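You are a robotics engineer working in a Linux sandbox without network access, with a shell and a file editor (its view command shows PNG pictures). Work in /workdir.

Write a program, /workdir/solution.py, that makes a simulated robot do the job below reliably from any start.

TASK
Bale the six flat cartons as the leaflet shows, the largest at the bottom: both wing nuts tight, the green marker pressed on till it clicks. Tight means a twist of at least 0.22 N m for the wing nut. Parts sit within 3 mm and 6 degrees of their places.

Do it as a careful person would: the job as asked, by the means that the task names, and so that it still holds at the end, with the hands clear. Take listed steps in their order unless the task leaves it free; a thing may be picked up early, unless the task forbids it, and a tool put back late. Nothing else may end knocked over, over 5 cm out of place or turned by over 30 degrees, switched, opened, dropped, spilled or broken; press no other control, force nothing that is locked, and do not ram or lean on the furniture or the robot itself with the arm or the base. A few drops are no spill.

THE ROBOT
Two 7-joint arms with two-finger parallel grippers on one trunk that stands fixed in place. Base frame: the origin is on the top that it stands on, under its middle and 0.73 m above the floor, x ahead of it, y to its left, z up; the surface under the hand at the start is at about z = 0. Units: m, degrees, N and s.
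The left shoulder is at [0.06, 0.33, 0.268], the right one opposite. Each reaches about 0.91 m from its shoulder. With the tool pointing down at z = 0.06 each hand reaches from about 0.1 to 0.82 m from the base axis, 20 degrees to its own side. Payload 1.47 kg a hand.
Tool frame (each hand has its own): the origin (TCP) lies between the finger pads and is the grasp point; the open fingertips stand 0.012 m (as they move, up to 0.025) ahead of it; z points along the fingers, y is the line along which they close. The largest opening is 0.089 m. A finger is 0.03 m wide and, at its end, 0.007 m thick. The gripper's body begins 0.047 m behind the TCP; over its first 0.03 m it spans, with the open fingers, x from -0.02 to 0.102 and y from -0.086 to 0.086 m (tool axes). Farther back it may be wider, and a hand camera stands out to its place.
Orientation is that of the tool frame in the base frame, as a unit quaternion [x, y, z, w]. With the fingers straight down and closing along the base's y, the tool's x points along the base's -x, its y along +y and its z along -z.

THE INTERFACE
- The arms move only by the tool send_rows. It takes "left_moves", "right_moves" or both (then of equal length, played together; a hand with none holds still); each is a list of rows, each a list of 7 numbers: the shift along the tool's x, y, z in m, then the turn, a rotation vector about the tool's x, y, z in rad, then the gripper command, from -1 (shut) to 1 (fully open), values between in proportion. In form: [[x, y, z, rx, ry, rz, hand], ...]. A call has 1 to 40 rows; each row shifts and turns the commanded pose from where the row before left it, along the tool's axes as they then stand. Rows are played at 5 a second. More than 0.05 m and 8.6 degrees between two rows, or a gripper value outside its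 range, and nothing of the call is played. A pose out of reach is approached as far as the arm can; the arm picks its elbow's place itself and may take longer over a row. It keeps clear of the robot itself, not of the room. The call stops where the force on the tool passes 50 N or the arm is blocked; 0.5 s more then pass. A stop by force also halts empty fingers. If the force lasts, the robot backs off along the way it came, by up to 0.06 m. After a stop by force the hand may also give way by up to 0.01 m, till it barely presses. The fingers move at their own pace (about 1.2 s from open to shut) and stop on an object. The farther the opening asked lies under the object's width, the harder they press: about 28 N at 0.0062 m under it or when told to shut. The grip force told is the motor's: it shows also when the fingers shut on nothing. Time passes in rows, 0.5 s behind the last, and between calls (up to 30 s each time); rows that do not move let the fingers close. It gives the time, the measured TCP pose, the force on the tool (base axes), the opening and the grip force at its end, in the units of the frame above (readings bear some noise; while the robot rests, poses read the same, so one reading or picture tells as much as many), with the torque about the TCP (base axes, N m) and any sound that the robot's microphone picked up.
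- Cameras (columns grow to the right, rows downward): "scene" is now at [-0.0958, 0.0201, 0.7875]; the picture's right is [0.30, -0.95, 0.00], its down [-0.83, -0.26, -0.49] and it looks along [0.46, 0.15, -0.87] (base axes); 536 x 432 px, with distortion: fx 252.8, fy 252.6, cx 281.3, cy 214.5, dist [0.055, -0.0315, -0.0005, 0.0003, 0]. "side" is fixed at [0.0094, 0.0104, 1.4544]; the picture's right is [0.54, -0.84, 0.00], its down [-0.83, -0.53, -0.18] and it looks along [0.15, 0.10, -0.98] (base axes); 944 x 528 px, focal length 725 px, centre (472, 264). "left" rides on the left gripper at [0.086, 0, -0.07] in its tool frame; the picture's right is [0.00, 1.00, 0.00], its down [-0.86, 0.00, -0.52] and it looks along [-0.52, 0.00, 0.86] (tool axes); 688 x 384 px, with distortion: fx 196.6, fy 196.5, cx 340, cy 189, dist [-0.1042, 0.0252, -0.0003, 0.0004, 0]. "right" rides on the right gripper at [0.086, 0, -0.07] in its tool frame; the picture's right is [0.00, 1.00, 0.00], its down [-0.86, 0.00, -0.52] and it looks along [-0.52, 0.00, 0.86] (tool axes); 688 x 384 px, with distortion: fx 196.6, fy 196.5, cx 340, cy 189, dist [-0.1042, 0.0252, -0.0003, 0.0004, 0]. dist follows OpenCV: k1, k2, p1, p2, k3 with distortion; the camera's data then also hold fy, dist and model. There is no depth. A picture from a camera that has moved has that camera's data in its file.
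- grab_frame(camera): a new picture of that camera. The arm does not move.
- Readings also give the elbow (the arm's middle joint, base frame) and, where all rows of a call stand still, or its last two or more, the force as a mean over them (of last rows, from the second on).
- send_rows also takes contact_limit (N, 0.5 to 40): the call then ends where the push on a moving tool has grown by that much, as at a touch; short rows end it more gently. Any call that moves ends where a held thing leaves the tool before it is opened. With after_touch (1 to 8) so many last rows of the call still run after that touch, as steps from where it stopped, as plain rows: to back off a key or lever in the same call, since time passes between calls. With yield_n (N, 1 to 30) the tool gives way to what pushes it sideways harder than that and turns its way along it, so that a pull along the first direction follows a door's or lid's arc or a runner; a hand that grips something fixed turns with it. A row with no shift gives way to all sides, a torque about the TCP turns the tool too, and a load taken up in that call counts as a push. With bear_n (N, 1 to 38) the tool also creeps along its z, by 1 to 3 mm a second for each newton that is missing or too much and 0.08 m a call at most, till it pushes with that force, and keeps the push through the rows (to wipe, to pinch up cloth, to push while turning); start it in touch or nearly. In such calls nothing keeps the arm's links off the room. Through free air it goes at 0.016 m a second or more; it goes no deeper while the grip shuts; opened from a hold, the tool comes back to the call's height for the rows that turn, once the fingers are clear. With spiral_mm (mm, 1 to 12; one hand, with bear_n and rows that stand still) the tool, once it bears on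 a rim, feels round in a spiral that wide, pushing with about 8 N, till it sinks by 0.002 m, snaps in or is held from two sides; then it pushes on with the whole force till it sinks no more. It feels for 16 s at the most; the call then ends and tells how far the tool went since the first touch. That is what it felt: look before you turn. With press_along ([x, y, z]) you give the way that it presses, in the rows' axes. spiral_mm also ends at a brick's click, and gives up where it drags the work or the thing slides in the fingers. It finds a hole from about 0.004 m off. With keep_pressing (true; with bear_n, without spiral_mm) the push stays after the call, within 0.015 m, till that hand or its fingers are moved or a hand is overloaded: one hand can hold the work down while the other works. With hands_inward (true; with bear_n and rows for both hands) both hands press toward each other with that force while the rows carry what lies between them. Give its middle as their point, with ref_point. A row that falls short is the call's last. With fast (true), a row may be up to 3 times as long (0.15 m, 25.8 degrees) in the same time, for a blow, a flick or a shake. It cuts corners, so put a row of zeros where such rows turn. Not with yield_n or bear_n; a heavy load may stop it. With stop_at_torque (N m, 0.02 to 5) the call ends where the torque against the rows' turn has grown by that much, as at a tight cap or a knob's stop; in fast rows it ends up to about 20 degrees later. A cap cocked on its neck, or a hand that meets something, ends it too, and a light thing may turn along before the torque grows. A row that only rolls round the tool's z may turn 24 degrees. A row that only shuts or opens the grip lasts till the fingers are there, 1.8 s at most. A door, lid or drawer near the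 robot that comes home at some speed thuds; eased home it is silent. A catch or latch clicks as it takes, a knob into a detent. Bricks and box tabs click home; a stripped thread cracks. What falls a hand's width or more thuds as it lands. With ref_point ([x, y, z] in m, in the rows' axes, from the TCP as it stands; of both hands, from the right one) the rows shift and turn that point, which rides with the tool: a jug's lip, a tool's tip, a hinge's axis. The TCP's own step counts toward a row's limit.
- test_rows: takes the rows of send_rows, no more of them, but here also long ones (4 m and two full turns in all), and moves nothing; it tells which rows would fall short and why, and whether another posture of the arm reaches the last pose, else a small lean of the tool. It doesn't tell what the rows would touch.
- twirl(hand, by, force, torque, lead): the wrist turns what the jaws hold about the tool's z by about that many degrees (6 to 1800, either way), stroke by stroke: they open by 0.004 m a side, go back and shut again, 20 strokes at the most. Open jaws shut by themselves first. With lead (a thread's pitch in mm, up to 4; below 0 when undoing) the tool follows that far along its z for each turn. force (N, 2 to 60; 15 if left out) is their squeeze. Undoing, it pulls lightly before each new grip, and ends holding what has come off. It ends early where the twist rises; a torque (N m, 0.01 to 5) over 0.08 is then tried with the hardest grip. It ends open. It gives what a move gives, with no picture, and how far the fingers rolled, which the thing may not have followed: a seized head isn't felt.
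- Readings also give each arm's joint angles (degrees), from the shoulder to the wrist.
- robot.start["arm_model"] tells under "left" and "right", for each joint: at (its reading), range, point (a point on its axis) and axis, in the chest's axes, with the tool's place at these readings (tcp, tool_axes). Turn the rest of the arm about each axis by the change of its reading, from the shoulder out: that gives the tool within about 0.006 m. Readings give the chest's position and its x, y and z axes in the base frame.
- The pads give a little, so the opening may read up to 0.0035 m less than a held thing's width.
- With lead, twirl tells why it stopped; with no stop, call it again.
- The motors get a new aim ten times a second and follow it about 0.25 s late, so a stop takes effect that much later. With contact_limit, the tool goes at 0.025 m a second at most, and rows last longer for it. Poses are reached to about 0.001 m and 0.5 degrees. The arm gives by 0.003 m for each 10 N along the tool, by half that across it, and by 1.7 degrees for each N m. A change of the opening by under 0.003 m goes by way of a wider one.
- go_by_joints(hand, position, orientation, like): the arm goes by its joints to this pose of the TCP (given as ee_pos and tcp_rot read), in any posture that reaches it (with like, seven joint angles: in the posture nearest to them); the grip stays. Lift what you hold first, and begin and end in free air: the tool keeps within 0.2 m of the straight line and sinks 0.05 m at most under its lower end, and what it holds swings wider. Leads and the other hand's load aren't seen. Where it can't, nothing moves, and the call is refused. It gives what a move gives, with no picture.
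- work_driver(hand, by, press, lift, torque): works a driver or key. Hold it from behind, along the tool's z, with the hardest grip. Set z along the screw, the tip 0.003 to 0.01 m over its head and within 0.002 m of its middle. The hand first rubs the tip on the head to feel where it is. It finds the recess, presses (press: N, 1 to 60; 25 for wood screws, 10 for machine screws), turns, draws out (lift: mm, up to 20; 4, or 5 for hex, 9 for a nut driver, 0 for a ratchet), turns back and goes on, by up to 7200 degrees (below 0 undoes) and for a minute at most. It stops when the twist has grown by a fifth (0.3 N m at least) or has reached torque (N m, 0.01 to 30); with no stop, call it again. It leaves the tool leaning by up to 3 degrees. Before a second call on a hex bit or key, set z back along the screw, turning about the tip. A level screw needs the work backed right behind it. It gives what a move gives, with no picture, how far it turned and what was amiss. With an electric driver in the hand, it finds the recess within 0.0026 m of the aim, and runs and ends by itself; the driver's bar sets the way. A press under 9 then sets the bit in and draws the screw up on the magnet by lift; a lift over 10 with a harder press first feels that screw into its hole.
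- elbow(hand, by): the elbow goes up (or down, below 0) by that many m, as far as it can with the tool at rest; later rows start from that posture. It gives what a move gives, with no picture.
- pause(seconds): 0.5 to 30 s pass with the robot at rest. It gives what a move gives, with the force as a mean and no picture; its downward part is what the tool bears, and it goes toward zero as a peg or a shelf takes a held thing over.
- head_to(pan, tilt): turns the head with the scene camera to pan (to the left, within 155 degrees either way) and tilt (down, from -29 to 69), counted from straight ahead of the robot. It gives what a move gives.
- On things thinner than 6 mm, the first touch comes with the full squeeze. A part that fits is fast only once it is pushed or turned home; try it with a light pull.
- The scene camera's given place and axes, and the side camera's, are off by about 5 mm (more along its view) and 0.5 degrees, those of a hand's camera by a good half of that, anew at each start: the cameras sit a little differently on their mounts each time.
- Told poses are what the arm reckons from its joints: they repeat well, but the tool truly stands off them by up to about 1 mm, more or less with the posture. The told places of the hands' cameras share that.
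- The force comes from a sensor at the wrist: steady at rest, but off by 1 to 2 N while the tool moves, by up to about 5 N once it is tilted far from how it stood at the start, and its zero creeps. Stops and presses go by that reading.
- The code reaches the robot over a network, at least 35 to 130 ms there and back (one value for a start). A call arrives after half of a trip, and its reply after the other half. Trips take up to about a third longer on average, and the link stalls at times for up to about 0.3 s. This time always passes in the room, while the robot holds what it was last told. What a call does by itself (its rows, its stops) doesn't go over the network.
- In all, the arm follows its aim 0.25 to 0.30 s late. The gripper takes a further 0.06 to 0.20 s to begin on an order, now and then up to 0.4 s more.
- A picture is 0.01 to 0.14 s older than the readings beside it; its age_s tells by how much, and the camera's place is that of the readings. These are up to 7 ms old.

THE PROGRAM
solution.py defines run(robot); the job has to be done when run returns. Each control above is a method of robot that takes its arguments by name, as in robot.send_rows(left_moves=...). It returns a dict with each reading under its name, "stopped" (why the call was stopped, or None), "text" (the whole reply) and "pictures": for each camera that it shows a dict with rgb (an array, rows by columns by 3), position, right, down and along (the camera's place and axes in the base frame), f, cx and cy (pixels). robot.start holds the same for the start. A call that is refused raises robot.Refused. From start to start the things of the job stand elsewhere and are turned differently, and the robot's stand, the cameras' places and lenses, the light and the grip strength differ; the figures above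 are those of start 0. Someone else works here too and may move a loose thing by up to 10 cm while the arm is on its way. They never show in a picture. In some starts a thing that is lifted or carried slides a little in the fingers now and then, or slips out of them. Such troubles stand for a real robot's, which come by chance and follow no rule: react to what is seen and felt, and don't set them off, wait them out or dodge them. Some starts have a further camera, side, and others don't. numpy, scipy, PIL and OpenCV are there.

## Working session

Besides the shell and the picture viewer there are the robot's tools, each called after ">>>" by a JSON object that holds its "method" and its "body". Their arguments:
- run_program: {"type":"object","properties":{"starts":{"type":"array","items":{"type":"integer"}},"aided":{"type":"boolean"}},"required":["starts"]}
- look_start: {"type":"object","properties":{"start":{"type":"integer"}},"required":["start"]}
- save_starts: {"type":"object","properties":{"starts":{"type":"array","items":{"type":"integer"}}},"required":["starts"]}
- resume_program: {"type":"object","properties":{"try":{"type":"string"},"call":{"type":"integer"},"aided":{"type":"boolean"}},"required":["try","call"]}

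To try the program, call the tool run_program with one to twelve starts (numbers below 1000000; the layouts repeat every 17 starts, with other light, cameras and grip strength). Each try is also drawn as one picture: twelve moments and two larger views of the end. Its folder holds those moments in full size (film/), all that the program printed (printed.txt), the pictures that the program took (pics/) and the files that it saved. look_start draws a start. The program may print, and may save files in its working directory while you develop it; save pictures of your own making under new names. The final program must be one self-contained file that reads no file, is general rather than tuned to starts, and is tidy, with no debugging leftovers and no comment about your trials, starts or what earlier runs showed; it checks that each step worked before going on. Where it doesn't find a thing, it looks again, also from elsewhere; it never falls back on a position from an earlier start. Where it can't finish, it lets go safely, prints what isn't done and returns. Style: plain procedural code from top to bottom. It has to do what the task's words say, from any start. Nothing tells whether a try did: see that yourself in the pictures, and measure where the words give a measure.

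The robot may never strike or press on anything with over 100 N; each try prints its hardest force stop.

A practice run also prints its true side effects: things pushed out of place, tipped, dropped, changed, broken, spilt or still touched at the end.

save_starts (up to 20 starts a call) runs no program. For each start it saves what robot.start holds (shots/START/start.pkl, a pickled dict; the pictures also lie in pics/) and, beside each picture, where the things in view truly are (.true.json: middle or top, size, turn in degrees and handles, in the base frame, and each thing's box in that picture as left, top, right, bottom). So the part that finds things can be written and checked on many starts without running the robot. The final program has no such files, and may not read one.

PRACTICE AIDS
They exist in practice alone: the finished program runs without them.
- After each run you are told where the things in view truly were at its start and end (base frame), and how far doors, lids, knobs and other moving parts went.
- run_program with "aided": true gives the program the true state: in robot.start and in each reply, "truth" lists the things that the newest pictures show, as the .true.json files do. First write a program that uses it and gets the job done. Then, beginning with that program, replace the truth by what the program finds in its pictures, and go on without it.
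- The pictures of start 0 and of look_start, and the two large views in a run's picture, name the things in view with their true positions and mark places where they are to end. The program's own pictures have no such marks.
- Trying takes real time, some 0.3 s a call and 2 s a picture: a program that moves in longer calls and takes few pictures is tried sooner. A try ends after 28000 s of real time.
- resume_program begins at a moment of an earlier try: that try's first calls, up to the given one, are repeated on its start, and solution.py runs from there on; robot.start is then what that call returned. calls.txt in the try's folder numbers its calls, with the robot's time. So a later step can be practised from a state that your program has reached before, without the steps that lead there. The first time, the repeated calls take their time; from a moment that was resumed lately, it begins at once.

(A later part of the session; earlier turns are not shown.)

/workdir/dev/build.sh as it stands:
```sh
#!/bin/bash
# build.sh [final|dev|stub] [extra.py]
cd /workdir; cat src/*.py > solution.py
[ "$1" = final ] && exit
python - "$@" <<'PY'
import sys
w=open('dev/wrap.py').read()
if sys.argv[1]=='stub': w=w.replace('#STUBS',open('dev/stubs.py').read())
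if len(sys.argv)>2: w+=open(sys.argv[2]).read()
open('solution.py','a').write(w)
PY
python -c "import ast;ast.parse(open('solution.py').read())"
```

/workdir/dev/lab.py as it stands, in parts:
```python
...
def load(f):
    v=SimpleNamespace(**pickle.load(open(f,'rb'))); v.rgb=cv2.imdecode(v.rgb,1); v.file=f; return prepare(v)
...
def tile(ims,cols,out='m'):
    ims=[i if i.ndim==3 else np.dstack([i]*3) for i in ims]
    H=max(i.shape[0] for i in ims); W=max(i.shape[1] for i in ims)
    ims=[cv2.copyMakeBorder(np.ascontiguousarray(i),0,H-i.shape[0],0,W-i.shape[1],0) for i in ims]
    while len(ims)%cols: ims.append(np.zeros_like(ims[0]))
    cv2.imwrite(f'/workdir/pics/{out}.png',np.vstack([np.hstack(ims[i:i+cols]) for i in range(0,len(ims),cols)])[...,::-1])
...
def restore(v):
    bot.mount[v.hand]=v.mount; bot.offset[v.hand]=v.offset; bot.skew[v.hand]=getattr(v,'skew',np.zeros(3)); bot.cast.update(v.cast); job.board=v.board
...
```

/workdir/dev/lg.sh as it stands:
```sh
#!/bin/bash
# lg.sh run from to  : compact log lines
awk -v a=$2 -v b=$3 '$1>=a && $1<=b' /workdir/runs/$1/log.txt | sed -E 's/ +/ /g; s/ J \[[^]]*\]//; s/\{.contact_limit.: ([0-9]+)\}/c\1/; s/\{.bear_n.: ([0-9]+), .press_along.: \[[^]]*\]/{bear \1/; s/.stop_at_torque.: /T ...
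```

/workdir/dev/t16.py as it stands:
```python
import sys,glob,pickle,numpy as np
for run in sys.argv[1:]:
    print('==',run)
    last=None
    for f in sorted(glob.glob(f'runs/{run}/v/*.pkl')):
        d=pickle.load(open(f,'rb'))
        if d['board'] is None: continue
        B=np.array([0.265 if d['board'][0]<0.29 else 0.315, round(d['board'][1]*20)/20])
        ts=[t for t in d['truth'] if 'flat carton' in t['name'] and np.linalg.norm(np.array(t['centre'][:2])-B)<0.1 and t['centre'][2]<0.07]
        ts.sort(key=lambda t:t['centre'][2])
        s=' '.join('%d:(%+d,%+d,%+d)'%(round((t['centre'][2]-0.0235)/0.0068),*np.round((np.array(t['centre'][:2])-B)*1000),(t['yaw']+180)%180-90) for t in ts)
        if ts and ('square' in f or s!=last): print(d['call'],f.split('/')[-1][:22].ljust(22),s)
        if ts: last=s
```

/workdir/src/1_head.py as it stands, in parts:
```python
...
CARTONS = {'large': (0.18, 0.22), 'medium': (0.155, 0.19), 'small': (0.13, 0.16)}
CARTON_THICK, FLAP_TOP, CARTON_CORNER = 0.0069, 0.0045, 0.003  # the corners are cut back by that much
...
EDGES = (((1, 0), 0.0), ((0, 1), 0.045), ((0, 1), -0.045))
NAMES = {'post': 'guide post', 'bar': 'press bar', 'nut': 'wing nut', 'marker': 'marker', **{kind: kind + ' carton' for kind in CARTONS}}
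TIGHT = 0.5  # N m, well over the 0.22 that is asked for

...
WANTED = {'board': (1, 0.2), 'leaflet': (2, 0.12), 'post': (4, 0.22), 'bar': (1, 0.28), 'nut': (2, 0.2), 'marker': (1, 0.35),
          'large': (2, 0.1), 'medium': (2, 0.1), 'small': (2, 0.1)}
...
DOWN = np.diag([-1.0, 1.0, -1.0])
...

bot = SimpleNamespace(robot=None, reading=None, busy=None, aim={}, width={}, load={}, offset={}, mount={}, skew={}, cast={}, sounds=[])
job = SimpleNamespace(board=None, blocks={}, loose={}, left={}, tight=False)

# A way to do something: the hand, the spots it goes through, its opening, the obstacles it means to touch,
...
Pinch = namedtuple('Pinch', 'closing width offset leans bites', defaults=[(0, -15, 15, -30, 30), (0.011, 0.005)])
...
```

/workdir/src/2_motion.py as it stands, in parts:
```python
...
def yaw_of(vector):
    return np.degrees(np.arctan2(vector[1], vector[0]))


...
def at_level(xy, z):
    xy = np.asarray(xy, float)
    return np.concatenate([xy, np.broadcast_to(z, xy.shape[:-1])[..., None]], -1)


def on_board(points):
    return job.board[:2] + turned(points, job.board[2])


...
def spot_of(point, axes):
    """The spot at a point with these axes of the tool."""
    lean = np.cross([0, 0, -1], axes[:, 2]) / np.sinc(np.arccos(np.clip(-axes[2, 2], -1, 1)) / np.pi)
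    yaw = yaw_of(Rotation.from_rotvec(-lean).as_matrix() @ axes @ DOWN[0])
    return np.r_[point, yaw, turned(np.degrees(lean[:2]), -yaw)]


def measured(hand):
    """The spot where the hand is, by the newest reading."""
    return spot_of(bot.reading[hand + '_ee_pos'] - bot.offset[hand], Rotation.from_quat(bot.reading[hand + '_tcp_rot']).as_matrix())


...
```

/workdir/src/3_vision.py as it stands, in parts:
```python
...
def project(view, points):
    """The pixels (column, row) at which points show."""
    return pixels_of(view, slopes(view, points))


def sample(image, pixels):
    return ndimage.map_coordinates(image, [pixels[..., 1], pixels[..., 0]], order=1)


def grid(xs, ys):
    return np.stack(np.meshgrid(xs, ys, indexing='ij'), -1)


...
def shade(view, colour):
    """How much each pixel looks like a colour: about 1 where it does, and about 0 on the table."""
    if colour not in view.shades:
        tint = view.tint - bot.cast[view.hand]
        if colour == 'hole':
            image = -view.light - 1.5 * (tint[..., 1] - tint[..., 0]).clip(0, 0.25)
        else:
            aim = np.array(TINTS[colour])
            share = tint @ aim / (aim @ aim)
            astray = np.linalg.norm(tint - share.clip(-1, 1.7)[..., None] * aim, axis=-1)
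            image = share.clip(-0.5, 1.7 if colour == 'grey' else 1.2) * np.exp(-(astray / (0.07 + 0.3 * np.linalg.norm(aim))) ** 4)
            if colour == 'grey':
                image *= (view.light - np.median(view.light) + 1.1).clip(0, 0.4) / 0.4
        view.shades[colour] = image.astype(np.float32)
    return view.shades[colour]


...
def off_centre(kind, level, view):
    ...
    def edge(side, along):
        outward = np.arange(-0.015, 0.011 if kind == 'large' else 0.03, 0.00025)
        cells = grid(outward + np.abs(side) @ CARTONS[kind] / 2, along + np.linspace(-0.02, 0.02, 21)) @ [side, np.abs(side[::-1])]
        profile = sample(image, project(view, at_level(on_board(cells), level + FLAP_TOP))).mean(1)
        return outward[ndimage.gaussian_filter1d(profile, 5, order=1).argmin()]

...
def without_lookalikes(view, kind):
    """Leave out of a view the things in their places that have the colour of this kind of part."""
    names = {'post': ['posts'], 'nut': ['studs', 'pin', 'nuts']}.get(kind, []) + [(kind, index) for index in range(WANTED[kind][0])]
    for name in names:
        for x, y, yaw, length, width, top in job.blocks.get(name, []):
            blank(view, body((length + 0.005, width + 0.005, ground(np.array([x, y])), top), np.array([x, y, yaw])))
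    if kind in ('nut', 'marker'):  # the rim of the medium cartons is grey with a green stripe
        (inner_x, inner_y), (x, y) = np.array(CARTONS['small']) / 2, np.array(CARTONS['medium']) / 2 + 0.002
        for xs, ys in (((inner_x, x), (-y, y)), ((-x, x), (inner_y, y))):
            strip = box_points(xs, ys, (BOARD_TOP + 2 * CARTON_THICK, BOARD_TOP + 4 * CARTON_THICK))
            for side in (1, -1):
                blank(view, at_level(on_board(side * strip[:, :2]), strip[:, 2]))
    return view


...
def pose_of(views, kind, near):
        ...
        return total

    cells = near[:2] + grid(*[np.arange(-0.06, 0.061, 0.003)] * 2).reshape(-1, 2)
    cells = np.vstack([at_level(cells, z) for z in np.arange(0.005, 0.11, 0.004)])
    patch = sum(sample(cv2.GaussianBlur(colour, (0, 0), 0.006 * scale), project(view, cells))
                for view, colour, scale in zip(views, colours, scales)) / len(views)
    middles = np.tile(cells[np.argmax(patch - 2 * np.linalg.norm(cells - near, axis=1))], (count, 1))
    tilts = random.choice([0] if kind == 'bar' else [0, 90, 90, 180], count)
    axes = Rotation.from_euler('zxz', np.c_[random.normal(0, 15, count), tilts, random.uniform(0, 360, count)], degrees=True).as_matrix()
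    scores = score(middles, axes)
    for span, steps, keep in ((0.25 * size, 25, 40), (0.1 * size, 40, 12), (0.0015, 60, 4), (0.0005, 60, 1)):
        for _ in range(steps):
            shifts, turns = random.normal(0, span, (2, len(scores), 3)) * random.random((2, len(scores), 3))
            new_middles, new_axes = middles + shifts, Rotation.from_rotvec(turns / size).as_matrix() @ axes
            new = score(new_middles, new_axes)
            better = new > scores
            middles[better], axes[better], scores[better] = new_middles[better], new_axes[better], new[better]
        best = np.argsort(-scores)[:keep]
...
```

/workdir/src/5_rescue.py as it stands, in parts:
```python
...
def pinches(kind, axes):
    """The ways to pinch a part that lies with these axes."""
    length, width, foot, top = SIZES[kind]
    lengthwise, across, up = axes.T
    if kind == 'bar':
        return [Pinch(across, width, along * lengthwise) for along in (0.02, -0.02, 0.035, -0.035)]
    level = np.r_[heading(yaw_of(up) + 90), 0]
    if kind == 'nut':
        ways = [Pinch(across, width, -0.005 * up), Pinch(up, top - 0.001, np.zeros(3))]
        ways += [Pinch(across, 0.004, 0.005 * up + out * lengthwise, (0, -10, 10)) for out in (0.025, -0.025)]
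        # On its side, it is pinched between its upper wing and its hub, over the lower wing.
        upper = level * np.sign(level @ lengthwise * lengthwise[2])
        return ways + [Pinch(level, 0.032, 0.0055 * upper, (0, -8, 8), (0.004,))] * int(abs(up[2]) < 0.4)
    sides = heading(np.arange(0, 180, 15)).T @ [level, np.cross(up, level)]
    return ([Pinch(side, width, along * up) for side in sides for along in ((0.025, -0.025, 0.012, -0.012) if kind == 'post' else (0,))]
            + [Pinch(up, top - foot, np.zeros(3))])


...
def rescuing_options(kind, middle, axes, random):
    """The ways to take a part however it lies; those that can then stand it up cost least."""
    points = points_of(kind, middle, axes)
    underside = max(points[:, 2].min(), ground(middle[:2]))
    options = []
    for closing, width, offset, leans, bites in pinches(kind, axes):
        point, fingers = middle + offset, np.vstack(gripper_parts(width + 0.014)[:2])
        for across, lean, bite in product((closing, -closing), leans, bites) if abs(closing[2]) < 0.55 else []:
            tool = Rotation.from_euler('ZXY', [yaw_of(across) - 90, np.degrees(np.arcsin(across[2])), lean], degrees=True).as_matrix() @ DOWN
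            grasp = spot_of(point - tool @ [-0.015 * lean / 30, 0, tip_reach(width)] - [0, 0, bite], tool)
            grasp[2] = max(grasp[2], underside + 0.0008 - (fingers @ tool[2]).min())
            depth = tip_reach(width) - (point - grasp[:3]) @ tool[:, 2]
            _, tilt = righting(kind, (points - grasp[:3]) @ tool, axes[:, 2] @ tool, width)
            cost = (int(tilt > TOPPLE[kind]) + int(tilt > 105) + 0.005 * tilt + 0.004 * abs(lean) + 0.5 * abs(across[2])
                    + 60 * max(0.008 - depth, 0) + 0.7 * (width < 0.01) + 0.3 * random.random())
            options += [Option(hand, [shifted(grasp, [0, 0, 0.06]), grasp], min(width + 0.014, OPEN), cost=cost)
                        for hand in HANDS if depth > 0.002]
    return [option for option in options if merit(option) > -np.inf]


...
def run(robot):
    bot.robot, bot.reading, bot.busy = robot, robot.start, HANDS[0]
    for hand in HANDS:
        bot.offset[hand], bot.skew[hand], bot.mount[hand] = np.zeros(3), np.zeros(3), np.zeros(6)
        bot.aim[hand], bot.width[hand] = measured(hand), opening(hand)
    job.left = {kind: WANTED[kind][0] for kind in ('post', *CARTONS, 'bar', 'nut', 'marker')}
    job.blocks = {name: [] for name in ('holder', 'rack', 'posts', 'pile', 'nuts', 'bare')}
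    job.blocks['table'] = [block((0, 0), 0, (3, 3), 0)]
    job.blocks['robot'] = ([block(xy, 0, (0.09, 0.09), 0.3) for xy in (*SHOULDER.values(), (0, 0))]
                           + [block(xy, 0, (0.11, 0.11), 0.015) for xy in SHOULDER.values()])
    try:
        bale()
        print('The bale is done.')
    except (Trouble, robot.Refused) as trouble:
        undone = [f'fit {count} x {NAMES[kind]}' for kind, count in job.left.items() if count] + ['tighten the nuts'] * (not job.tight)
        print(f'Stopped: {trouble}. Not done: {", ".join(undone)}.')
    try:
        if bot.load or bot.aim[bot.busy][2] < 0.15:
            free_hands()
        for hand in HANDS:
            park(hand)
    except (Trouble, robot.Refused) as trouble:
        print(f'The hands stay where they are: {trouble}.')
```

```bash
cd /workdir && python - <<'E'
def rep(p,a,b):
    s=open(p).read(); assert s.count(a)==1,(p,a); open(p,'w').write(s.replace(a,b))
rep('src/1_head.py',"""NAMES = {'post': 'guide post', 'bar': 'press bar', 'nut': 'wing nut', 'marker': 'marker', **{kind: kind + ' carton' for kind in CARTONS}}""",
"""NAMES = {'post': 'guide post', 'bar': 'press bar', 'nut': 'wing nut', 'marker': 'marker',
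         **{kind: kind + ' carton' for kind in CARTONS}}""")
rep('src/1_head.py',"""bot = SimpleNamespace(robot=None, reading=None, busy=None, aim={}, width={}, load={}, offset={}, mount={}, skew={}, cast={}, sounds=[])
job = SimpleNamespace(board=None, blocks={}, loose={}, left={}, tight=False)
""","""# What is known of the robot. By hand: its commanded spot and opening, points on what it holds (in the tool's frame),
# the error of its readings, and its camera's errors of mounting, place and colour.
bot = SimpleNamespace(robot=None, reading=None, busy=None, sounds=[],
                      aim={}, width={}, load={}, offset={}, mount={}, skew={}, cast={})
# What is known of the job: the board's place, the obstacles by name, and by kind the places and numbers of the waiting parts.
job = SimpleNamespace(board=None, blocks={}, loose={}, left={}, tight=False)
""")
rep('src/2_motion.py',"""    return spot_of(bot.reading[hand + '_ee_pos'] - bot.offset[hand], Rotation.from_quat(bot.reading[hand + '_tcp_rot']).as_matrix())
""","""    axes = Rotation.from_quat(bot.reading[hand + '_tcp_rot']).as_matrix()
    return spot_of(bot.reading[hand + '_ee_pos'] - bot.offset[hand], axes)
""")
rep('src/3_vision.py',"""            image = share.clip(-0.5, 1.7 if colour == 'grey' else 1.2) * np.exp(-(astray / (0.07 + 0.3 * np.linalg.norm(aim))) ** 4)
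""","""            likeness = np.exp(-(astray / (0.07 + 0.3 * np.linalg.norm(aim))) ** 4)
            image = share.clip(-0.5, 1.7 if colour == 'grey' else 1.2) * likeness
""")
rep('src/3_vision.py',"""        cells = grid(outward + np.abs(side) @ CARTONS[kind] / 2, along + np.linspace(-0.02, 0.02, 21)) @ [side, np.abs(side[::-1])]
        profile = sample(image, project(view, at_level(on_board(cells), level + FLAP_TOP))).mean(1)
""","""        strip = grid(outward + np.abs(side) @ CARTONS[kind] / 2, along + np.linspace(-0.02, 0.02, 21))
        cells = on_board(strip @ [side, np.abs(side[::-1])])
        profile = sample(image, project(view, at_level(cells, level + FLAP_TOP))).mean(1)
""")
rep('src/3_vision.py',"""    names = {'post': ['posts'], 'nut': ['studs', 'pin', 'nuts']}.get(kind, []) + [(kind, index) for index in range(WANTED[kind][0])]
    for name in names:
""","""    fitted = {'post': ['posts'], 'nut': ['studs', 'pin', 'nuts']}.get(kind, [])
    for name in fitted + [(kind, index) for index in range(WANTED[kind][0])]:
""")
rep('src/3_vision.py',"""    axes = Rotation.from_euler('zxz', np.c_[random.normal(0, 15, count), tilts, random.uniform(0, 360, count)], degrees=True).as_matrix()
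""","""    angles = np.c_[random.normal(0, 15, count), tilts, random.uniform(0, 360, count)]
    axes = Rotation.from_euler('zxz', angles, degrees=True).as_matrix()
""")
rep('src/5_rescue.py',"""    return ([Pinch(side, width, along * up) for side in sides for along in ((0.025, -0.025, 0.012, -0.012) if kind == 'post' else (0,))]
            + [Pinch(up, top - foot, np.zeros(3))])
""","""    alongs = (0.025, -0.025, 0.012, -0.012) if kind == 'post' else (0,)
    return [Pinch(side, width, along * up) for side in sides for along in alongs] + [Pinch(up, top - foot, np.zeros(3))]
""")
rep('src/5_rescue.py',"""            tool = Rotation.from_euler('ZXY', [yaw_of(across) - 90, np.degrees(np.arcsin(across[2])), lean], degrees=True).as_matrix() @ DOWN
""","""            angles = [yaw_of(across) - 90, np.degrees(np.arcsin(across[2])), lean]
            tool = Rotation.from_euler('ZXY', angles, degrees=True).as_matrix() @ DOWN
""")
rep('src/5_rescue.py',"""        undone = [f'fit {count} x {NAMES[kind]}' for kind, count in job.left.items() if count] + ['tighten the nuts'] * (not job.tight)
""","""        undone = [f'fit {count} x {NAMES[kind]}' for kind, count in job.left.items() if count]
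        undone += [] if job.tight else ['tighten the wing nuts']
""")
E
awk 'length>130 {print FILENAME": "FNR": "length}' src/*.py; bash dev/build.sh dev; python dev/dry.py 6 3 2>&1 | grep -E "^[0-9]|Stopped|STRAIN|Error" | head
```

```text
6 TypeError("feel() got an unexpected keyword argument 'step'")['bale', 'get_ready', 'calibrate'] [129]
3 TypeError("feel() got an unexpected keyword argument 'step'")['bale', 'get_ready', 'calibrate'] [131]
```

```bash
cd /workdir && grep -n "feel" dev/dry.py
```

```text
24:def feel(hand,goal,force):
```

```bash
cd /workdir && sed -i 's/def feel(hand,goal,force):/def feel(hand,goal,force,step=0.004):/' dev/dry.py && python dev/dry.py 6 3 15 2>&1 | grep -E "^[0-9]|Stopped|STRAIN|Error" | head; bash dev/build.sh dev
```

```text
6 ok [2694]
3 ok [2737]
15 ok [2720]
```

>>> {"method": "run_program", "body": {"starts": [38,71,66,47], "aided": true}}

```text
start 38: the program ran to its end; ended at 1399 s after 700 calls; force stops 0; side effects: none; picture: runs/047_start38/film.png
truly, at the start (base frame, m): guide post middle [0.221, -0.111, 0.043], turned 90.0 degrees; guide post middle [0.269, -0.111, 0.043], turned 90.0 degrees; guide post middle [0.221, -0.159, 0.043], turned 90.0 degrees; guide post middle [0.269, -0.159, 0.043], turned 90.0 degrees; large flat carton middle [0.315, 0.522, 0.098], turned 0.0 degrees; large flat carton middle [0.315, 0.454, 0.098], turned 0.0 degrees; medium flat carton middle [0.315, 0.492, 0.086], turned 0.0 degrees; medium flat carton middle [0.315, 0.39, 0.086], turned 0.0 degrees; small flat carton middle [0.315, 0.424, 0.073], turned 0.0 degrees; small flat carton middle [0.315, 0.356, 0.073], turned 0.0 degrees; press bar middle [0.363, -0.028, 0.014], turned -5.0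 degrees; wing nut middle [0.159, -0.205, 0.012], turned -10.0 degrees; wing nut middle [0.379, -0.1, 0.012], turned 84.0 degrees; bale marker middle [0.499, -0.106, 0.009], turned 80.0 degrees; leaflet middle [0.614, 0.15, 0.133], turned -90.0 degrees
truly, at the end (base frame, m): guide post middle [0.213, 0.09, 0.043], turned -50.0 degrees; guide post middle [0.213, 0.21, 0.043], turned -101.0 degrees; guide post middle [0.416, 0.09, 0.043], turned -149.0 degrees; guide post middle [0.416, 0.21, 0.043], turned 133.0 degrees; large flat carton middle [0.317, 0.15, 0.024], turned -90.0 degrees; large flat carton middle [0.317, 0.151, 0.03], turned -90.0 degrees; medium flat carton middle [0.316, 0.15, 0.037], turned -90.0 degrees; medium flat carton middle [0.315, 0.15, 0.044], turned -90.0 degrees; small flat carton middle [0.315, 0.151, 0.051], turned -90.0 degrees; small flat carton middle [0.316, 0.15, 0.058], turned -90.0 degrees; press bar middle [0.315, 0.151, 0.076], turned 90.0 degrees; wing nut middle [0.315, 0.269, 0.089], turned -179.0 degrees; wing nut middle [0.315, 0.031, 0.089], turned 142.0 degrees; bale marker middle [0.315, 0.151, 0.087], turned -40.0 degrees; green return box left back ear middle [0.219, -0.544, 0.002], turned to 0.0 degrees (shut 90.0, open 0.0); green return box left side middle [0.219, -0.632, 0.002], turned to -0.0 degrees (shut 90.0, open 0.0)
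truly, parts that move: green return box left back ear turns from 90 (shut) to 0 (open) degrees: 0 at the start, 0 to 0 on the way, 0 at the end; green return box left side turns from 90 (shut) to 0 (open) degrees: -0 at the start, -0 to -0 on the way, -0 at the end; green return box lid flap turns from 90 (shut) to 0 (open) degrees: -0 at the start, -0 to -0 on the way, -0 at the end; green return box lid turns from 90 (shut) to 0 (open) degrees: -0 at the start, -0 to -0 on the way, -0 at the end; green return box left lid wing turns from 90 (shut) to 0 (open) degrees: 0 at the start, 0 to 0 on the way, 0 at the end
The bale is done.
calls 700 cpu 57 events [(696, 'set_marker:/fit:rightmarker', ' it sank and bears again, or i', 'heard: snap')]

start 71: the program ran to its end; ended at 1320 s after 686 calls; force stops 0; side effects: none; picture: runs/047_start71/film.png
truly, at the start (base frame, m): guide post middle [0.171, -0.111, 0.043], turned 90.0 degrees; guide post middle [0.219, -0.111, 0.043], turned 90.0 degrees; guide post middle [0.171, -0.159, 0.043], turned 90.0 degrees; guide post middle [0.219, -0.159, 0.043], turned 90.0 degrees; large flat carton middle [0.265, 0.522, 0.098], turned 0.0 degrees; large flat carton middle [0.265, 0.454, 0.098], turned 0.0 degrees; medium flat carton middle [0.265, 0.492, 0.086], turned 0.0 degrees; medium flat carton middle [0.265, 0.39, 0.086], turned 0.0 degrees; small flat carton middle [0.265, 0.424, 0.073], turned 0.0 degrees; small flat carton middle [0.265, 0.356, 0.073], turned 0.0 degrees; press bar middle [0.257, -0.034, 0.014], turned -3.0 degrees; wing nut middle [0.334, -0.148, 0.012], turned -24.0 degrees; wing nut middle [0.343, -0.247, 0.012], turned 144.0 degrees; bale marker middle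 [0.396, -0.181, 0.009], turned 137.0 degrees; leaflet middle [0.554, 0.109, 0.133], turned -94.0 degrees
truly, at the end (base frame, m): guide post middle [0.164, 0.09, 0.043], turned 169.0 degrees; guide post middle [0.164, 0.21, 0.043], turned 17.0 degrees; guide post middle [0.366, 0.09, 0.043], turned -135.0 degrees; guide post middle [0.367, 0.21, 0.043], turned -30.0 degrees; large flat carton middle [0.266, 0.15, 0.024], turned -90.0 degrees; large flat carton middle [0.266, 0.15, 0.03], turned -90.0 degrees; medium flat carton middle [0.265, 0.15, 0.037], turned -90.0 degrees; medium flat carton middle [0.266, 0.15, 0.044], turned -90.0 degrees; small flat carton middle [0.265, 0.15, 0.051], turned -90.0 degrees; small flat carton middle [0.264, 0.15, 0.058], turned -91.0 degrees; press bar middle [0.265, 0.15, 0.076], turned -90.0 degrees; wing nut middle [0.265, 0.031, 0.089], turned -104.0 degrees; wing nut middle [0.265, 0.269, 0.089], turned -22.0 degrees; bale marker middle [0.265, 0.15, 0.087], turned -58.0 degrees; green return box back wall middle [0.28, -0.541, 0.002], turned to -0.0 degrees (shut 90.0, open 0.0); green return box middle [0.28, -0.632, 0.002], turned 0.0 degrees
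truly, parts that move: green return box back wall turns from 90 (shut) to 0 (open) degrees: -0 at the start, -0 to -0 on the way, -0 at the end; green return box lid flap turns from 90 (shut) to 0 (open) degrees: -0 at the start, -0 to -0 on the way, -0 at the end; green return box right lid wing turns from 90 (shut) to 0 (open) degrees: 0 at the start, 0 to 0 on the way, 0 at the end; green return box left lid wing turns from 90 (shut) to 0 (open) degrees: 0 at the start, 0 to 0 on the way, 0 at the end; green return box lid turns from 90 (shut) to 0 (open) degrees: -0 at the start, -0 to -0 on the way, -0 at the end; green return box left back ear turns from 90 (shut) to 0 (open) degrees: 0 at the start, 0 to 0 on the way, 0 at the end
The bale is done.
calls 686 cpu 61 events [(70, 'stock', 'medium', [[-0.1, -1.4, 0.2], [44.4, 0.6, -0.1]]), (304, 'locate err', 'medium', [24.2, -0.4, 0.7]), (308, 'locate err', 'medium', [40.9, -0.4, 0.7]), (312, 'locate err', 'medium', [22.4, -0.6, 0.5]), (316, 'locate err', 'medium', [11.2, -0.5, 0.5]), (683, 'set_marker:/fit:leftmarker', ' it sank and bears again, or i', 'heard: snap')]

start 66: the program ran to its end; ended at 1346 s after 700 calls; force stops 0; side effects: none; picture: runs/047_start66/film.png
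truly, at the start (base frame, m): guide post middle [0.221, 0.039, 0.043], turned 90.0 degrees; guide post middle [0.269, 0.039, 0.043], turned 90.0 degrees; guide post middle [0.221, -0.009, 0.043], turned 90.0 degrees; guide post middle [0.269, -0.009, 0.043], turned 90.0 degrees; large flat carton middle [0.315, 0.672, 0.098], turned 0.0 degrees; large flat carton middle [0.315, 0.604, 0.098], turned 0.0 degrees; medium flat carton middle [0.315, 0.642, 0.086], turned 0.0 degrees; medium flat carton middle [0.315, 0.54, 0.086], turned 0.0 degrees; small flat carton middle [0.315, 0.574, 0.073], turned 0.0 degrees; small flat carton middle [0.315, 0.506, 0.073], turned 0.0 degrees; press bar middle [0.297, 0.099, 0.014], turned -6.0 degrees; wing nut middle [0.337, -0.036, 0.012], turned 66.0 degrees; wing nut middle [0.482, 0.063, 0.012], turned 91.0 degrees; bale marker middle [0.605, -0.004, 0.009], turned -135.0 degrees; leaflet middle [0.618, 0.279, 0.133], turned -91.0 degrees
truly, at the end (base frame, m): guide post middle [0.417, 0.241, 0.043], turned -44.0 degrees; guide post middle [0.213, 0.361, 0.043], turned 34.0 degrees; guide post middle [0.416, 0.36, 0.043], turned -123.0 degrees; guide post middle [0.214, 0.24, 0.043], turned 34.0 degrees; large flat carton middle [0.315, 0.302, 0.024], turned -90.0 degrees; large flat carton middle [0.316, 0.301, 0.03], turned -90.0 degrees; medium flat carton middle [0.315, 0.301, 0.037], turned -90.0 degrees; medium flat carton middle [0.316, 0.3, 0.044], turned -90.0 degrees; small flat carton middle [0.316, 0.3, 0.051], turned -90.0 degrees; small flat carton middle [0.314, 0.302, 0.058], turned -90.0 degrees; press bar middle [0.315, 0.3, 0.076], turned -90.0 degrees; wing nut middle [0.315, 0.181, 0.089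], turned 28.0 degrees; wing nut middle [0.315, 0.419, 0.089], turned 155.0 degrees; bale marker middle [0.315, 0.3, 0.087], turned -165.0 degrees; green return box left front ear middle [0.22, -0.569, 0.002], turned to -0.0 degrees (shut 90.0, open 0.0); green return box left side middle [0.22, -0.482, 0.002], turned to -0.0 degrees (shut 90.0, open 0.0)
truly, parts that move: green return box left front ear turns from 90 (shut) to 0 (open) degrees: -0 at the start, -0 to -0 on the way, -0 at the end; green return box front wall turns from 90 (shut) to 0 (open) degrees: -0 at the start, -0 to -0 on the way, -0 at the end; green return box lid turns from 90 (shut) to 0 (open) degrees: -0 at the start, -0 to -0 on the way, -0 at the end; green return box lid flap turns from 90 (shut) to 0 (open) degrees: -0 at the start, -0 to -0 on the way, -0 at the end; green return box left lid wing turns from 90 (shut) to 0 (open) degrees: 0 at the start, 0 to 0 on the way, 0 at the end; green return box left side turns from 90 (shut) to 0 (open) degrees: -0 at the start, -0 to -0 on the way, -0 at the end
The bale is done.
calls 700 cpu 64 events [(526, 'not at place', 'nut', [0.483, 0.064], ([0.439, 0.02, 0.012], 90.0, 0)), (697, 'set_marker:/fit:leftmarker', ' it sank and bears again, or i', 'heard: snap')]

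start 47: the program ran to its end; ended at 1632 s after 804 calls; force stops 0; side effects: none; picture: runs/047_start47/film.png
truly, at the start (base frame, m): guide post middle [0.221, -0.061, 0.043], turned 90.0 degrees; guide post middle [0.269, -0.061, 0.043], turned 90.0 degrees; guide post middle [0.221, -0.109, 0.043], turned 90.0 degrees; guide post middle [0.269, -0.109, 0.043], turned 90.0 degrees; large flat carton middle [0.315, 0.572, 0.098], turned 0.0 degrees; large flat carton middle [0.315, 0.504, 0.098], turned 0.0 degrees; medium flat carton middle [0.315, 0.542, 0.086], turned 0.0 degrees; medium flat carton middle [0.315, 0.44, 0.086], turned 0.0 degrees; small flat carton middle [0.315, 0.474, 0.073], turned 0.0 degrees; small flat carton middle [0.315, 0.406, 0.073], turned 0.0 degrees; press bar middle [0.364, 0.017, 0.014], turned 5.0 degrees; wing nut middle [0.349, -0.158, 0.012], turned 151.0 degrees; wing nut middle [0.445, -0.057, 0.012], turned 1.0 degrees; bale marker middle [0.523, -0.108, 0.009], turned -81.0 degrees; leaflet middle [0.617, 0.224, 0.133], turned -91.0 degrees
truly, at the end (base frame, m): guide post middle [0.417, 0.26, 0.043], turned 75.0 degrees; guide post middle [0.214, 0.26, 0.043], turned 56.0 degrees; guide post middle [0.416, 0.141, 0.043], turned 45.0 degrees; guide post middle [0.214, 0.14, 0.043], turned -56.0 degrees; large flat carton middle [0.316, 0.2, 0.024], turned -90.0 degrees; large flat carton middle [0.316, 0.199, 0.03], turned -90.0 degrees; medium flat carton middle [0.314, 0.2, 0.037], turned -90.0 degrees; medium flat carton middle [0.315, 0.199, 0.044], turned -90.0 degrees; small flat carton middle [0.314, 0.198, 0.051], turned -90.0 degrees; small flat carton middle [0.316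, 0.199, 0.058], turned -90.0 degrees; press bar middle [0.315, 0.199, 0.076], turned -90.0 degrees; wing nut middle [0.315, 0.319, 0.089], turned 8.0 degrees; wing nut middle [0.315, 0.081, 0.089], turned 138.0 degrees; bale marker middle [0.315, 0.199, 0.087], turned 17.0 degrees; green return box left side middle [0.22, -0.582, 0.002], turned to -0.0 degrees (shut 90.0, open 0.0); green return box left back ear middle [0.22, -0.494, 0.002], turned to 0.0 degrees (shut 90.0, open 0.0)
truly, parts that move: green return box left side turns from 90 (shut) to 0 (open) degrees: -0 at the start, -0 to -0 on the way, -0 at the end; green return box left back ear turns from 90 (shut) to 0 (open) degrees: 0 at the start, 0 to 0 on the way, 0 at the end; green return box lid flap turns from 90 (shut) to 0 (open) degrees: -0 at the start, -0 to -0 on the way, -0 at the end; green return box lid turns from 90 (shut) to 0 (open) degrees: -0 at the start, -0 to -0 on the way, -0 at the end; green return box left lid wing turns from 90 (shut) to 0 (open) degrees: 0 at the start, 0 to 0 on the way, 0 at the end; green return box right lid wing turns from 90 (shut) to 0 (open) degrees: 0 at the start, 0 to 0 on the way, 0 at the end
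Trying again: it slipped out of the fingers.
Trying again: it slipped out of the fingers.
The bale is done.
calls 804 cpu 73 events [(82, 'set_post:/fit:rightpost', ' the held thing left the tool;', 'heard: thud'), (752, 'set_marker:/fit:rightmarker', ' the held thing left the tool;', 'heard: thud'), (801, 'set_marker:/fit:leftmarker', ' it sank and bears again, or i', 'heard: snap')]
```

```bash
cd /workdir; for r in 38 71 66 47; do python dev/t16.py 047_start$r | awk 'NR==1 || /square/' | cut -c1-130 | cut -d' ' -f1,3-; done; bash dev/lg.sh 047_start71 300 326 200 | grep -E "locate|truth|look" | cut -c1-150
```

```text
==
180 0:(-3,+4,+0)
208 0:(+2,+0,+0)
231 0:(+2,+0,+0) 1:(-4,+2,+0)
258 0:(+2,+0,+0) 1:(+2,+1,+0)
281 0:(+2,+0,+0) 1:(+2,+1,+0) 2:(-1,+3,-1)
305 0:(+2,+0,+0) 1:(+2,+1,+0) 2:(+2,+0,+0)
328 0:(+2,+0,+0) 1:(+2,+1,+0) 2:(+1,+0,+0) 3:(-3,+2,+0)
352 0:(+2,+0,+0) 1:(+2,+1,+0) 2:(+1,+0,+0) 3:(+1,+0,+0)
377 0:(+2,+0,+0) 1:(+2,+1,+0) 2:(+1,+0,+0) 3:(+1,+0,+0) 4:(-2,+3,+0)
401 0:(+2,+0,+0) 1:(+2,+1,+0) 2:(+1,+0,+0) 3:(+1,+0,+0) 4:(+1,+1,+0)
439 0:(+2,+0,+0) 1:(+2,+1,+0) 2:(+1,+0,+0) 3:(+0,+0,+0) 4:(+0,+1,+0) 5:(-1,+3,+1)
463 0:(+2,+0,+0) 1:(+2,+1,+0) 2:(+1,+0,+0) 3:(+0,+0,+0) 4:(+0,+1,+0) 5:(+1,+0,+0)
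==
175 0:(-3,+3,+0)
200 0:(+1,+0,+0)
223 0:(+1,+0,+0) 1:(-4,+4,+0)
249 0:(+1,+0,+0) 1:(+1,+0,+0)
271 0:(+1,+0,+0) 1:(+1,+1,+0) 2:(+0,+3,+0)
299 0:(+1,+0,+0) 1:(+1,+0,+0) 2:(+1,+0,+0)
341 0:(+1,+0,+0) 1:(+1,+0,+0) 2:(+0,+0,+0) 3:(-2,+3,+0)
364 0:(+1,+0,+0) 1:(+1,+0,+0) 2:(+1,+0,+0) 3:(+2,+0,+0)
388 0:(+1,+0,+0) 1:(+1,+0,+0) 2:(+1,+0,+0) 3:(+2,+0,+0) 4:(-1,+5,+0)
412 0:(+1,+0,+0) 1:(+1,+0,+0) 2:(+1,+0,+0) 3:(+2,+0,+0) 4:(+1,+0,-1)
435 0:(+1,+0,+0) 1:(+1,+0,+0) 2:(+0,+0,+0) 3:(+1,+0,+0) 4:(+0,+0,+0) 5:(-1,+5,+0)
452 0:(+1,+0,+0) 1:(+1,+0,+0) 2:(+0,+0,+0) 3:(+1,+0,+0) 4:(+0,+0,-1) 5:(-1,+1,-1)
==
175 0:(-3,+2,+0)
198 0:(+1,-1,+0)
219 0:(+0,+2,+0)
241 0:(+0,+2,+0) 1:(-4,+1,+0)
253 0:(+0,+2,+0) 1:(+1,+1,+0)
275 0:(+0,+2,+0) 1:(+1,+1,+0) 2:(-1,+1,+0)
286 0:(+0,+2,+0) 1:(+1,+1,+0) 2:(+2,+1,+0)
308 0:(+0,+2,+0) 1:(+1,+1,+0) 2:(+0,+1,+0) 3:(-2,-1,+0)
333 0:(+0,+2,+0) 1:(+1,+1,+0) 2:(+0,+1,+0) 3:(+1,+0,+0)
370 0:(+0,+2,+0) 1:(+1,+1,+0) 2:(+0,+0,+0) 3:(+1,+0,+0) 4:(-2,+3,+0)
393 0:(+0,+2,+0) 1:(+1,+1,+0) 2:(+0,+0,+0) 3:(+1,+0,+0) 4:(+1,+0,+0)
430 0:(+0,+2,+0) 1:(+1,+1,+0) 2:(+0,+1,+0) 3:(+1,+0,+0) 4:(+1,+0,+0) 5:(-1,+1,+0)
==
241 0:(-3,+0,+0)
254 0:(+1,+1,+0)
278 0:(+1,+0,+0) 1:(-4,+2,+0)
306 0:(+1,+0,+0) 1:(+1,+0,+0)
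329 0:(+1,+0,+0) 1:(+1,+0,+0) 2:(+0,+1,+0)
341 0:(+1,+0,+0) 1:(+1,+0,+0) 2:(+0,+1,+0)
365 0:(+1,+0,+0) 1:(+1,+0,+0) 2:(+0,+1,+0) 3:(-5,+2,+0)
392 0:(+1,+0,+0) 1:(+1,+0,+0) 2:(+0,+1,+0) 3:(+0,+0,+0)
415 0:(+1,+0,+0) 1:(+1,+0,+0) 2:(+0,+1,+0) 3:(+0,+0,+0) 4:(-2,+2,+0)
442 0:(+1,+0,+0) 1:(+1,+0,+0) 2:(+0,+1,+0) 3:(+0,+0,+0) 4:(+1,-1,+0)
492 0:(+1,+0,+0) 1:(+1,-1,+0) 2:(-1,+1,+0) 3:(-1,-1,+0) 4:(-2,-1,+0) 5:(-3,+3,+0)
519 0:(+1,+0,+0) 1:(+1,-1,+0) 2:(-1,+1,+0) 3:(-1,-1,+0) 4:(-2,-1,+0) 5:(+1,-1,+0)
 304 576.1 look 44 take_medium
 304 576.1 > locate medium [ 0.3094 0.3906 -0.1 ]
 304 576.1 truth ([0.265, 0.39, 0.086], 0.0, 90) score 0.29 err [24.2 -0.4 0.7]
 304 576.1 EVENT locate err medium [24.2, -0.4, 0.7]
 304 576.1 < locate [0.2892 0.3896 0.7 ]
 308 579.9 look 45 take_medium
 308 579.9 > locate medium [0.2892 0.3896 0.7 ]
 308 579.9 truth ([0.265, 0.39, 0.086], 0.0, 90) score 0.32 err [40.9 -0.4 0.7]
 308 579.9 EVENT locate err medium [40.9, -0.4, 0.7]
 308 579.9 < locate [0.3059 0.3896 0.7 ]
 312 583.5 look 46 take_medium
 312 583.5 > locate medium [0.3059 0.3896 0.7 ]
 312 583.5 truth ([0.265, 0.39, 0.086], 0.0, 90) score 0.30 err [22.4 -0.6 0.5]
 312 583.5 EVENT locate err medium [22.4, -0.6, 0.5]
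 312 583.5 < locate [0.2874 0.3894 0.5 ]
 316 587.3 look 47 take_medium
 316 587.3 > locate medium [0.2874 0.3894 0.5 ]
 316 587.3 truth ([0.265, 0.39, 0.086], 0.0, 90) score 0.39 err [11.2 -0.5 0.5]
 316 587.3 EVENT locate err medium [11.2, -0.5, 0.5]
 316 587.3 < locate [0.2762 0.3895 0.5 ]
 320 591.1 look 48 take_medium
 320 591.1 > locate medium [0.2762 0.3895 0.5 ]
 320 591.1 truth ([0.265, 0.39, 0.086], 0.0, 90) score 0.40 err [ 2.9 -0.5 0.2]
 320 591.1 < locate [0.2679 0.3895 0.2 ]
 324 594.7 look 49 take_medium
 324 594.7 > locate medium [0.2679 0.3895 0.2 ]
 324 594.7 truth ([0.265, 0.39, 0.086], 0.0, 90) score 0.39 err [ 1.4 -0.6 0.3]
 324 594.7 < locate [0.2664 0.3894 0.3 ]
```

```bash
cd /workdir && cat dev/lab.py; ls runs/047_start71/v | sed -n '1,12p;40,52p'
```

```text
import pickle,glob,sys,os,time,json
exec(''.join(open(f).read() for f in sorted(glob.glob('/workdir/src/*.py'))))
np.set_printoptions(precision=3,suppress=True,linewidth=200)
for h in HANDS: bot.mount[h]=np.zeros(6); bot.offset[h]=np.zeros(3); bot.skew[h]=np.zeros(3)
TNAMES = {'post': 'guide post', 'bar': 'press bar', 'nut': 'wing nut', 'marker': 'bale marker', 'large': 'large flat', 'medium': 'medium flat', 'small': 'small flat', 'leaflet': 'leaflet'}
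def T(kind,truth): return [t for t in truth if TNAMES[kind] in t['name']]
def load(f):
    v=SimpleNamespace(**pickle.load(open(f,'rb'))); v.rgb=cv2.imdecode(v.rgb,1); v.file=f; return prepare(v)
def views(run,pat): return [load(f) for f in sorted(glob.glob(f'{run}/v/*{pat}*.pkl'))]
def tile(ims,cols,out='m'):
    ims=[i if i.ndim==3 else np.dstack([i]*3) for i in ims]
    H=max(i.shape[0] for i in ims); W=max(i.shape[1] for i in ims)
    ims=[cv2.copyMakeBorder(np.ascontiguousarray(i),0,H-i.shape[0],0,W-i.shape[1],0) for i in ims]
    while len(ims)%cols: ims.append(np.zeros_like(ims[0]))
    cv2.imwrite(f'/workdir/pics/{out}.png',np.vstack([np.hstack(ims[i:i+cols]) for i in range(0,len(ims),cols)])[...,::-1])
def poly(im,v,pts,col=(255,0,255),sc=1,closed=True):
    pts=np.asarray(pts,float); q=np.vstack([np.linspace(a,b,12) for a,b in zip(pts,np.roll(pts,-1,0))][:None if closed else -1])
    cv2.polylines(im,[np.round(((project(v,q)+.5)*sc-.5)*16).astype(np.int32)],False,col,1,cv2.LINE_AA,4)
def drawblock(im,v,b,col=(255,0,255),sc=1):
    c=b[:2]+turned(np.array([[1,1],[1,-1],[-1,-1],[-1,1]])*b[3:5]/2,b[2])
    poly(im,v,at_level(c,0),col,sc); poly(im,v,at_level(c,b[5]),col,sc)
    for p in c: poly(im,v,[[*p,0],[*p,b[5]]],col,sc)
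RUNS=sorted(glob.glob('/workdir/runs/026_*'))+sorted(glob.glob('/workdir/runs/025_*'))
def alltruth(vs): return list({(t['name'],tuple(np.round(np.array(t['centre'])/0.004))):t for v in vs for t in v.truth}.values())
def boardof(tr): return np.r_[np.mean([t['centre'][:2] for t in T('post',tr)],0)+[.07,.285],0]

def tplace(t,k):
    p=np.array([*t['centre'][:2],t['yaw']])
    if k=='leaflet': p[2]+=90; p[:2]-=0.0765*heading(p[2])
    if k=='large' and abs(t['tilt']-92)<1.5: p[1]-=0.003
    return p
def setup(r,cal=True):
    for h in HANDS: bot.mount[h]=np.zeros(6); bot.offset[h]=np.zeros(3)
    vs=views(r,'survey')[:5]; rk=views(r,'rack')[:3]; tr=alltruth(vs+rk); B=boardof(tr); balance(vs); job.blocks.clear()
    job.blocks['robot']=[block(xy, 0, (0.11, 0.11), 0.3) for xy in (*SHOULDER.values(), (0, 0))]; job.blocks['wall']=[block((B[0]+.52,0),0,(0.2,3),1)]
    fix_board(B+[0.003,-0.002,0.3]); bs={}
    if cal:
        for h in HANDS:
            cv=views(r,'calibrate_'+h); bot.offset[h]=cv[0].offset*[0,0,1]; bs[h]=(fit_mount(h,cv+[v for v in vs+rk if v.hand==h])-B,0)
        for h in HANDS: bot.offset[h][:2]=bs[h][0][:2]
    fix_board(B)
    return vs,rk,tr,B,bs

def restore(v):
    bot.mount[v.hand]=v.mount; bot.offset[v.hand]=v.offset; bot.skew[v.hand]=getattr(v,'skew',np.zeros(3)); bot.cast.update(v.cast); job.board=v.board
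def crop(v,p,half=40,sc=4):
    c=project(v,np.array(p,float)).round().astype(int); im=cv2.copyMakeBorder(v.rgb,200,200,200,200,0)
    c=c.clip(-150,[830,530])+200
    return cv2.resize(im[c[1]-half:c[1]+half,c[0]-half:c[0]+half],None,fx=sc,fy=sc,interpolation=cv2.INTER_CUBIC)
def plot(curves,top,w=720,h=200):
    im=np.full((h,w,3),255,np.uint8); rng=np.random.default_rng(0); cv2.line(im,(w//2,0),(w//2,h),(0,0,0))
    for c in curves: cv2.polylines(im,[np.c_[np.linspace(0,w,len(c)),h-1-np.asarray(c)/top*h].astype(np.int32)],False,rng.integers(0,220,3).tolist())
    return im
001_bale_.pkl
002_bale_.pkl
003_bale_.pkl
004_bale_.pkl
005_bale_.pkl
006_bale_.pkl
007_bale_.pkl
008_bale_.pkl
009_calibrate_left.pkl
010_calibrate_left.pkl
011_calibrate_left.pkl
012_calibrate_left.pkl
040_take_medium.pkl
041_slid_aside_left.pkl
042_square_carton_medium.pkl
043_square_carton_medium.pkl
044_take_medium.pkl
045_take_medium.pkl
046_take_medium.pkl
047_take_medium.pkl
048_take_medium.pkl
049_take_medium.pkl
050_slid_aside_left.pkl
051_square_carton_medium.pkl
052_square_carton_medium.pkl
```

```bash
cd /workdir && cat > dev/t30.py <<'E'
exec(open('/workdir/dev/lab.py').read())
ims=[]
for n in ('006','007','008','044','045','047'):
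    v=load(glob.glob(f'runs/047_start71/v/{n}_*')[0]); restore(v)
    im=v.rgb.copy()
    for x in (0.17,0.36): 
        p=project(v,np.array([x,0.39,0.163])); cv2.circle(im,tuple(p.round().astype(int)),4,(255,0,255),1)
    ims.append(im)
tile(ims,2)
E
python dev/t30.py
```

```text
(no output)
```

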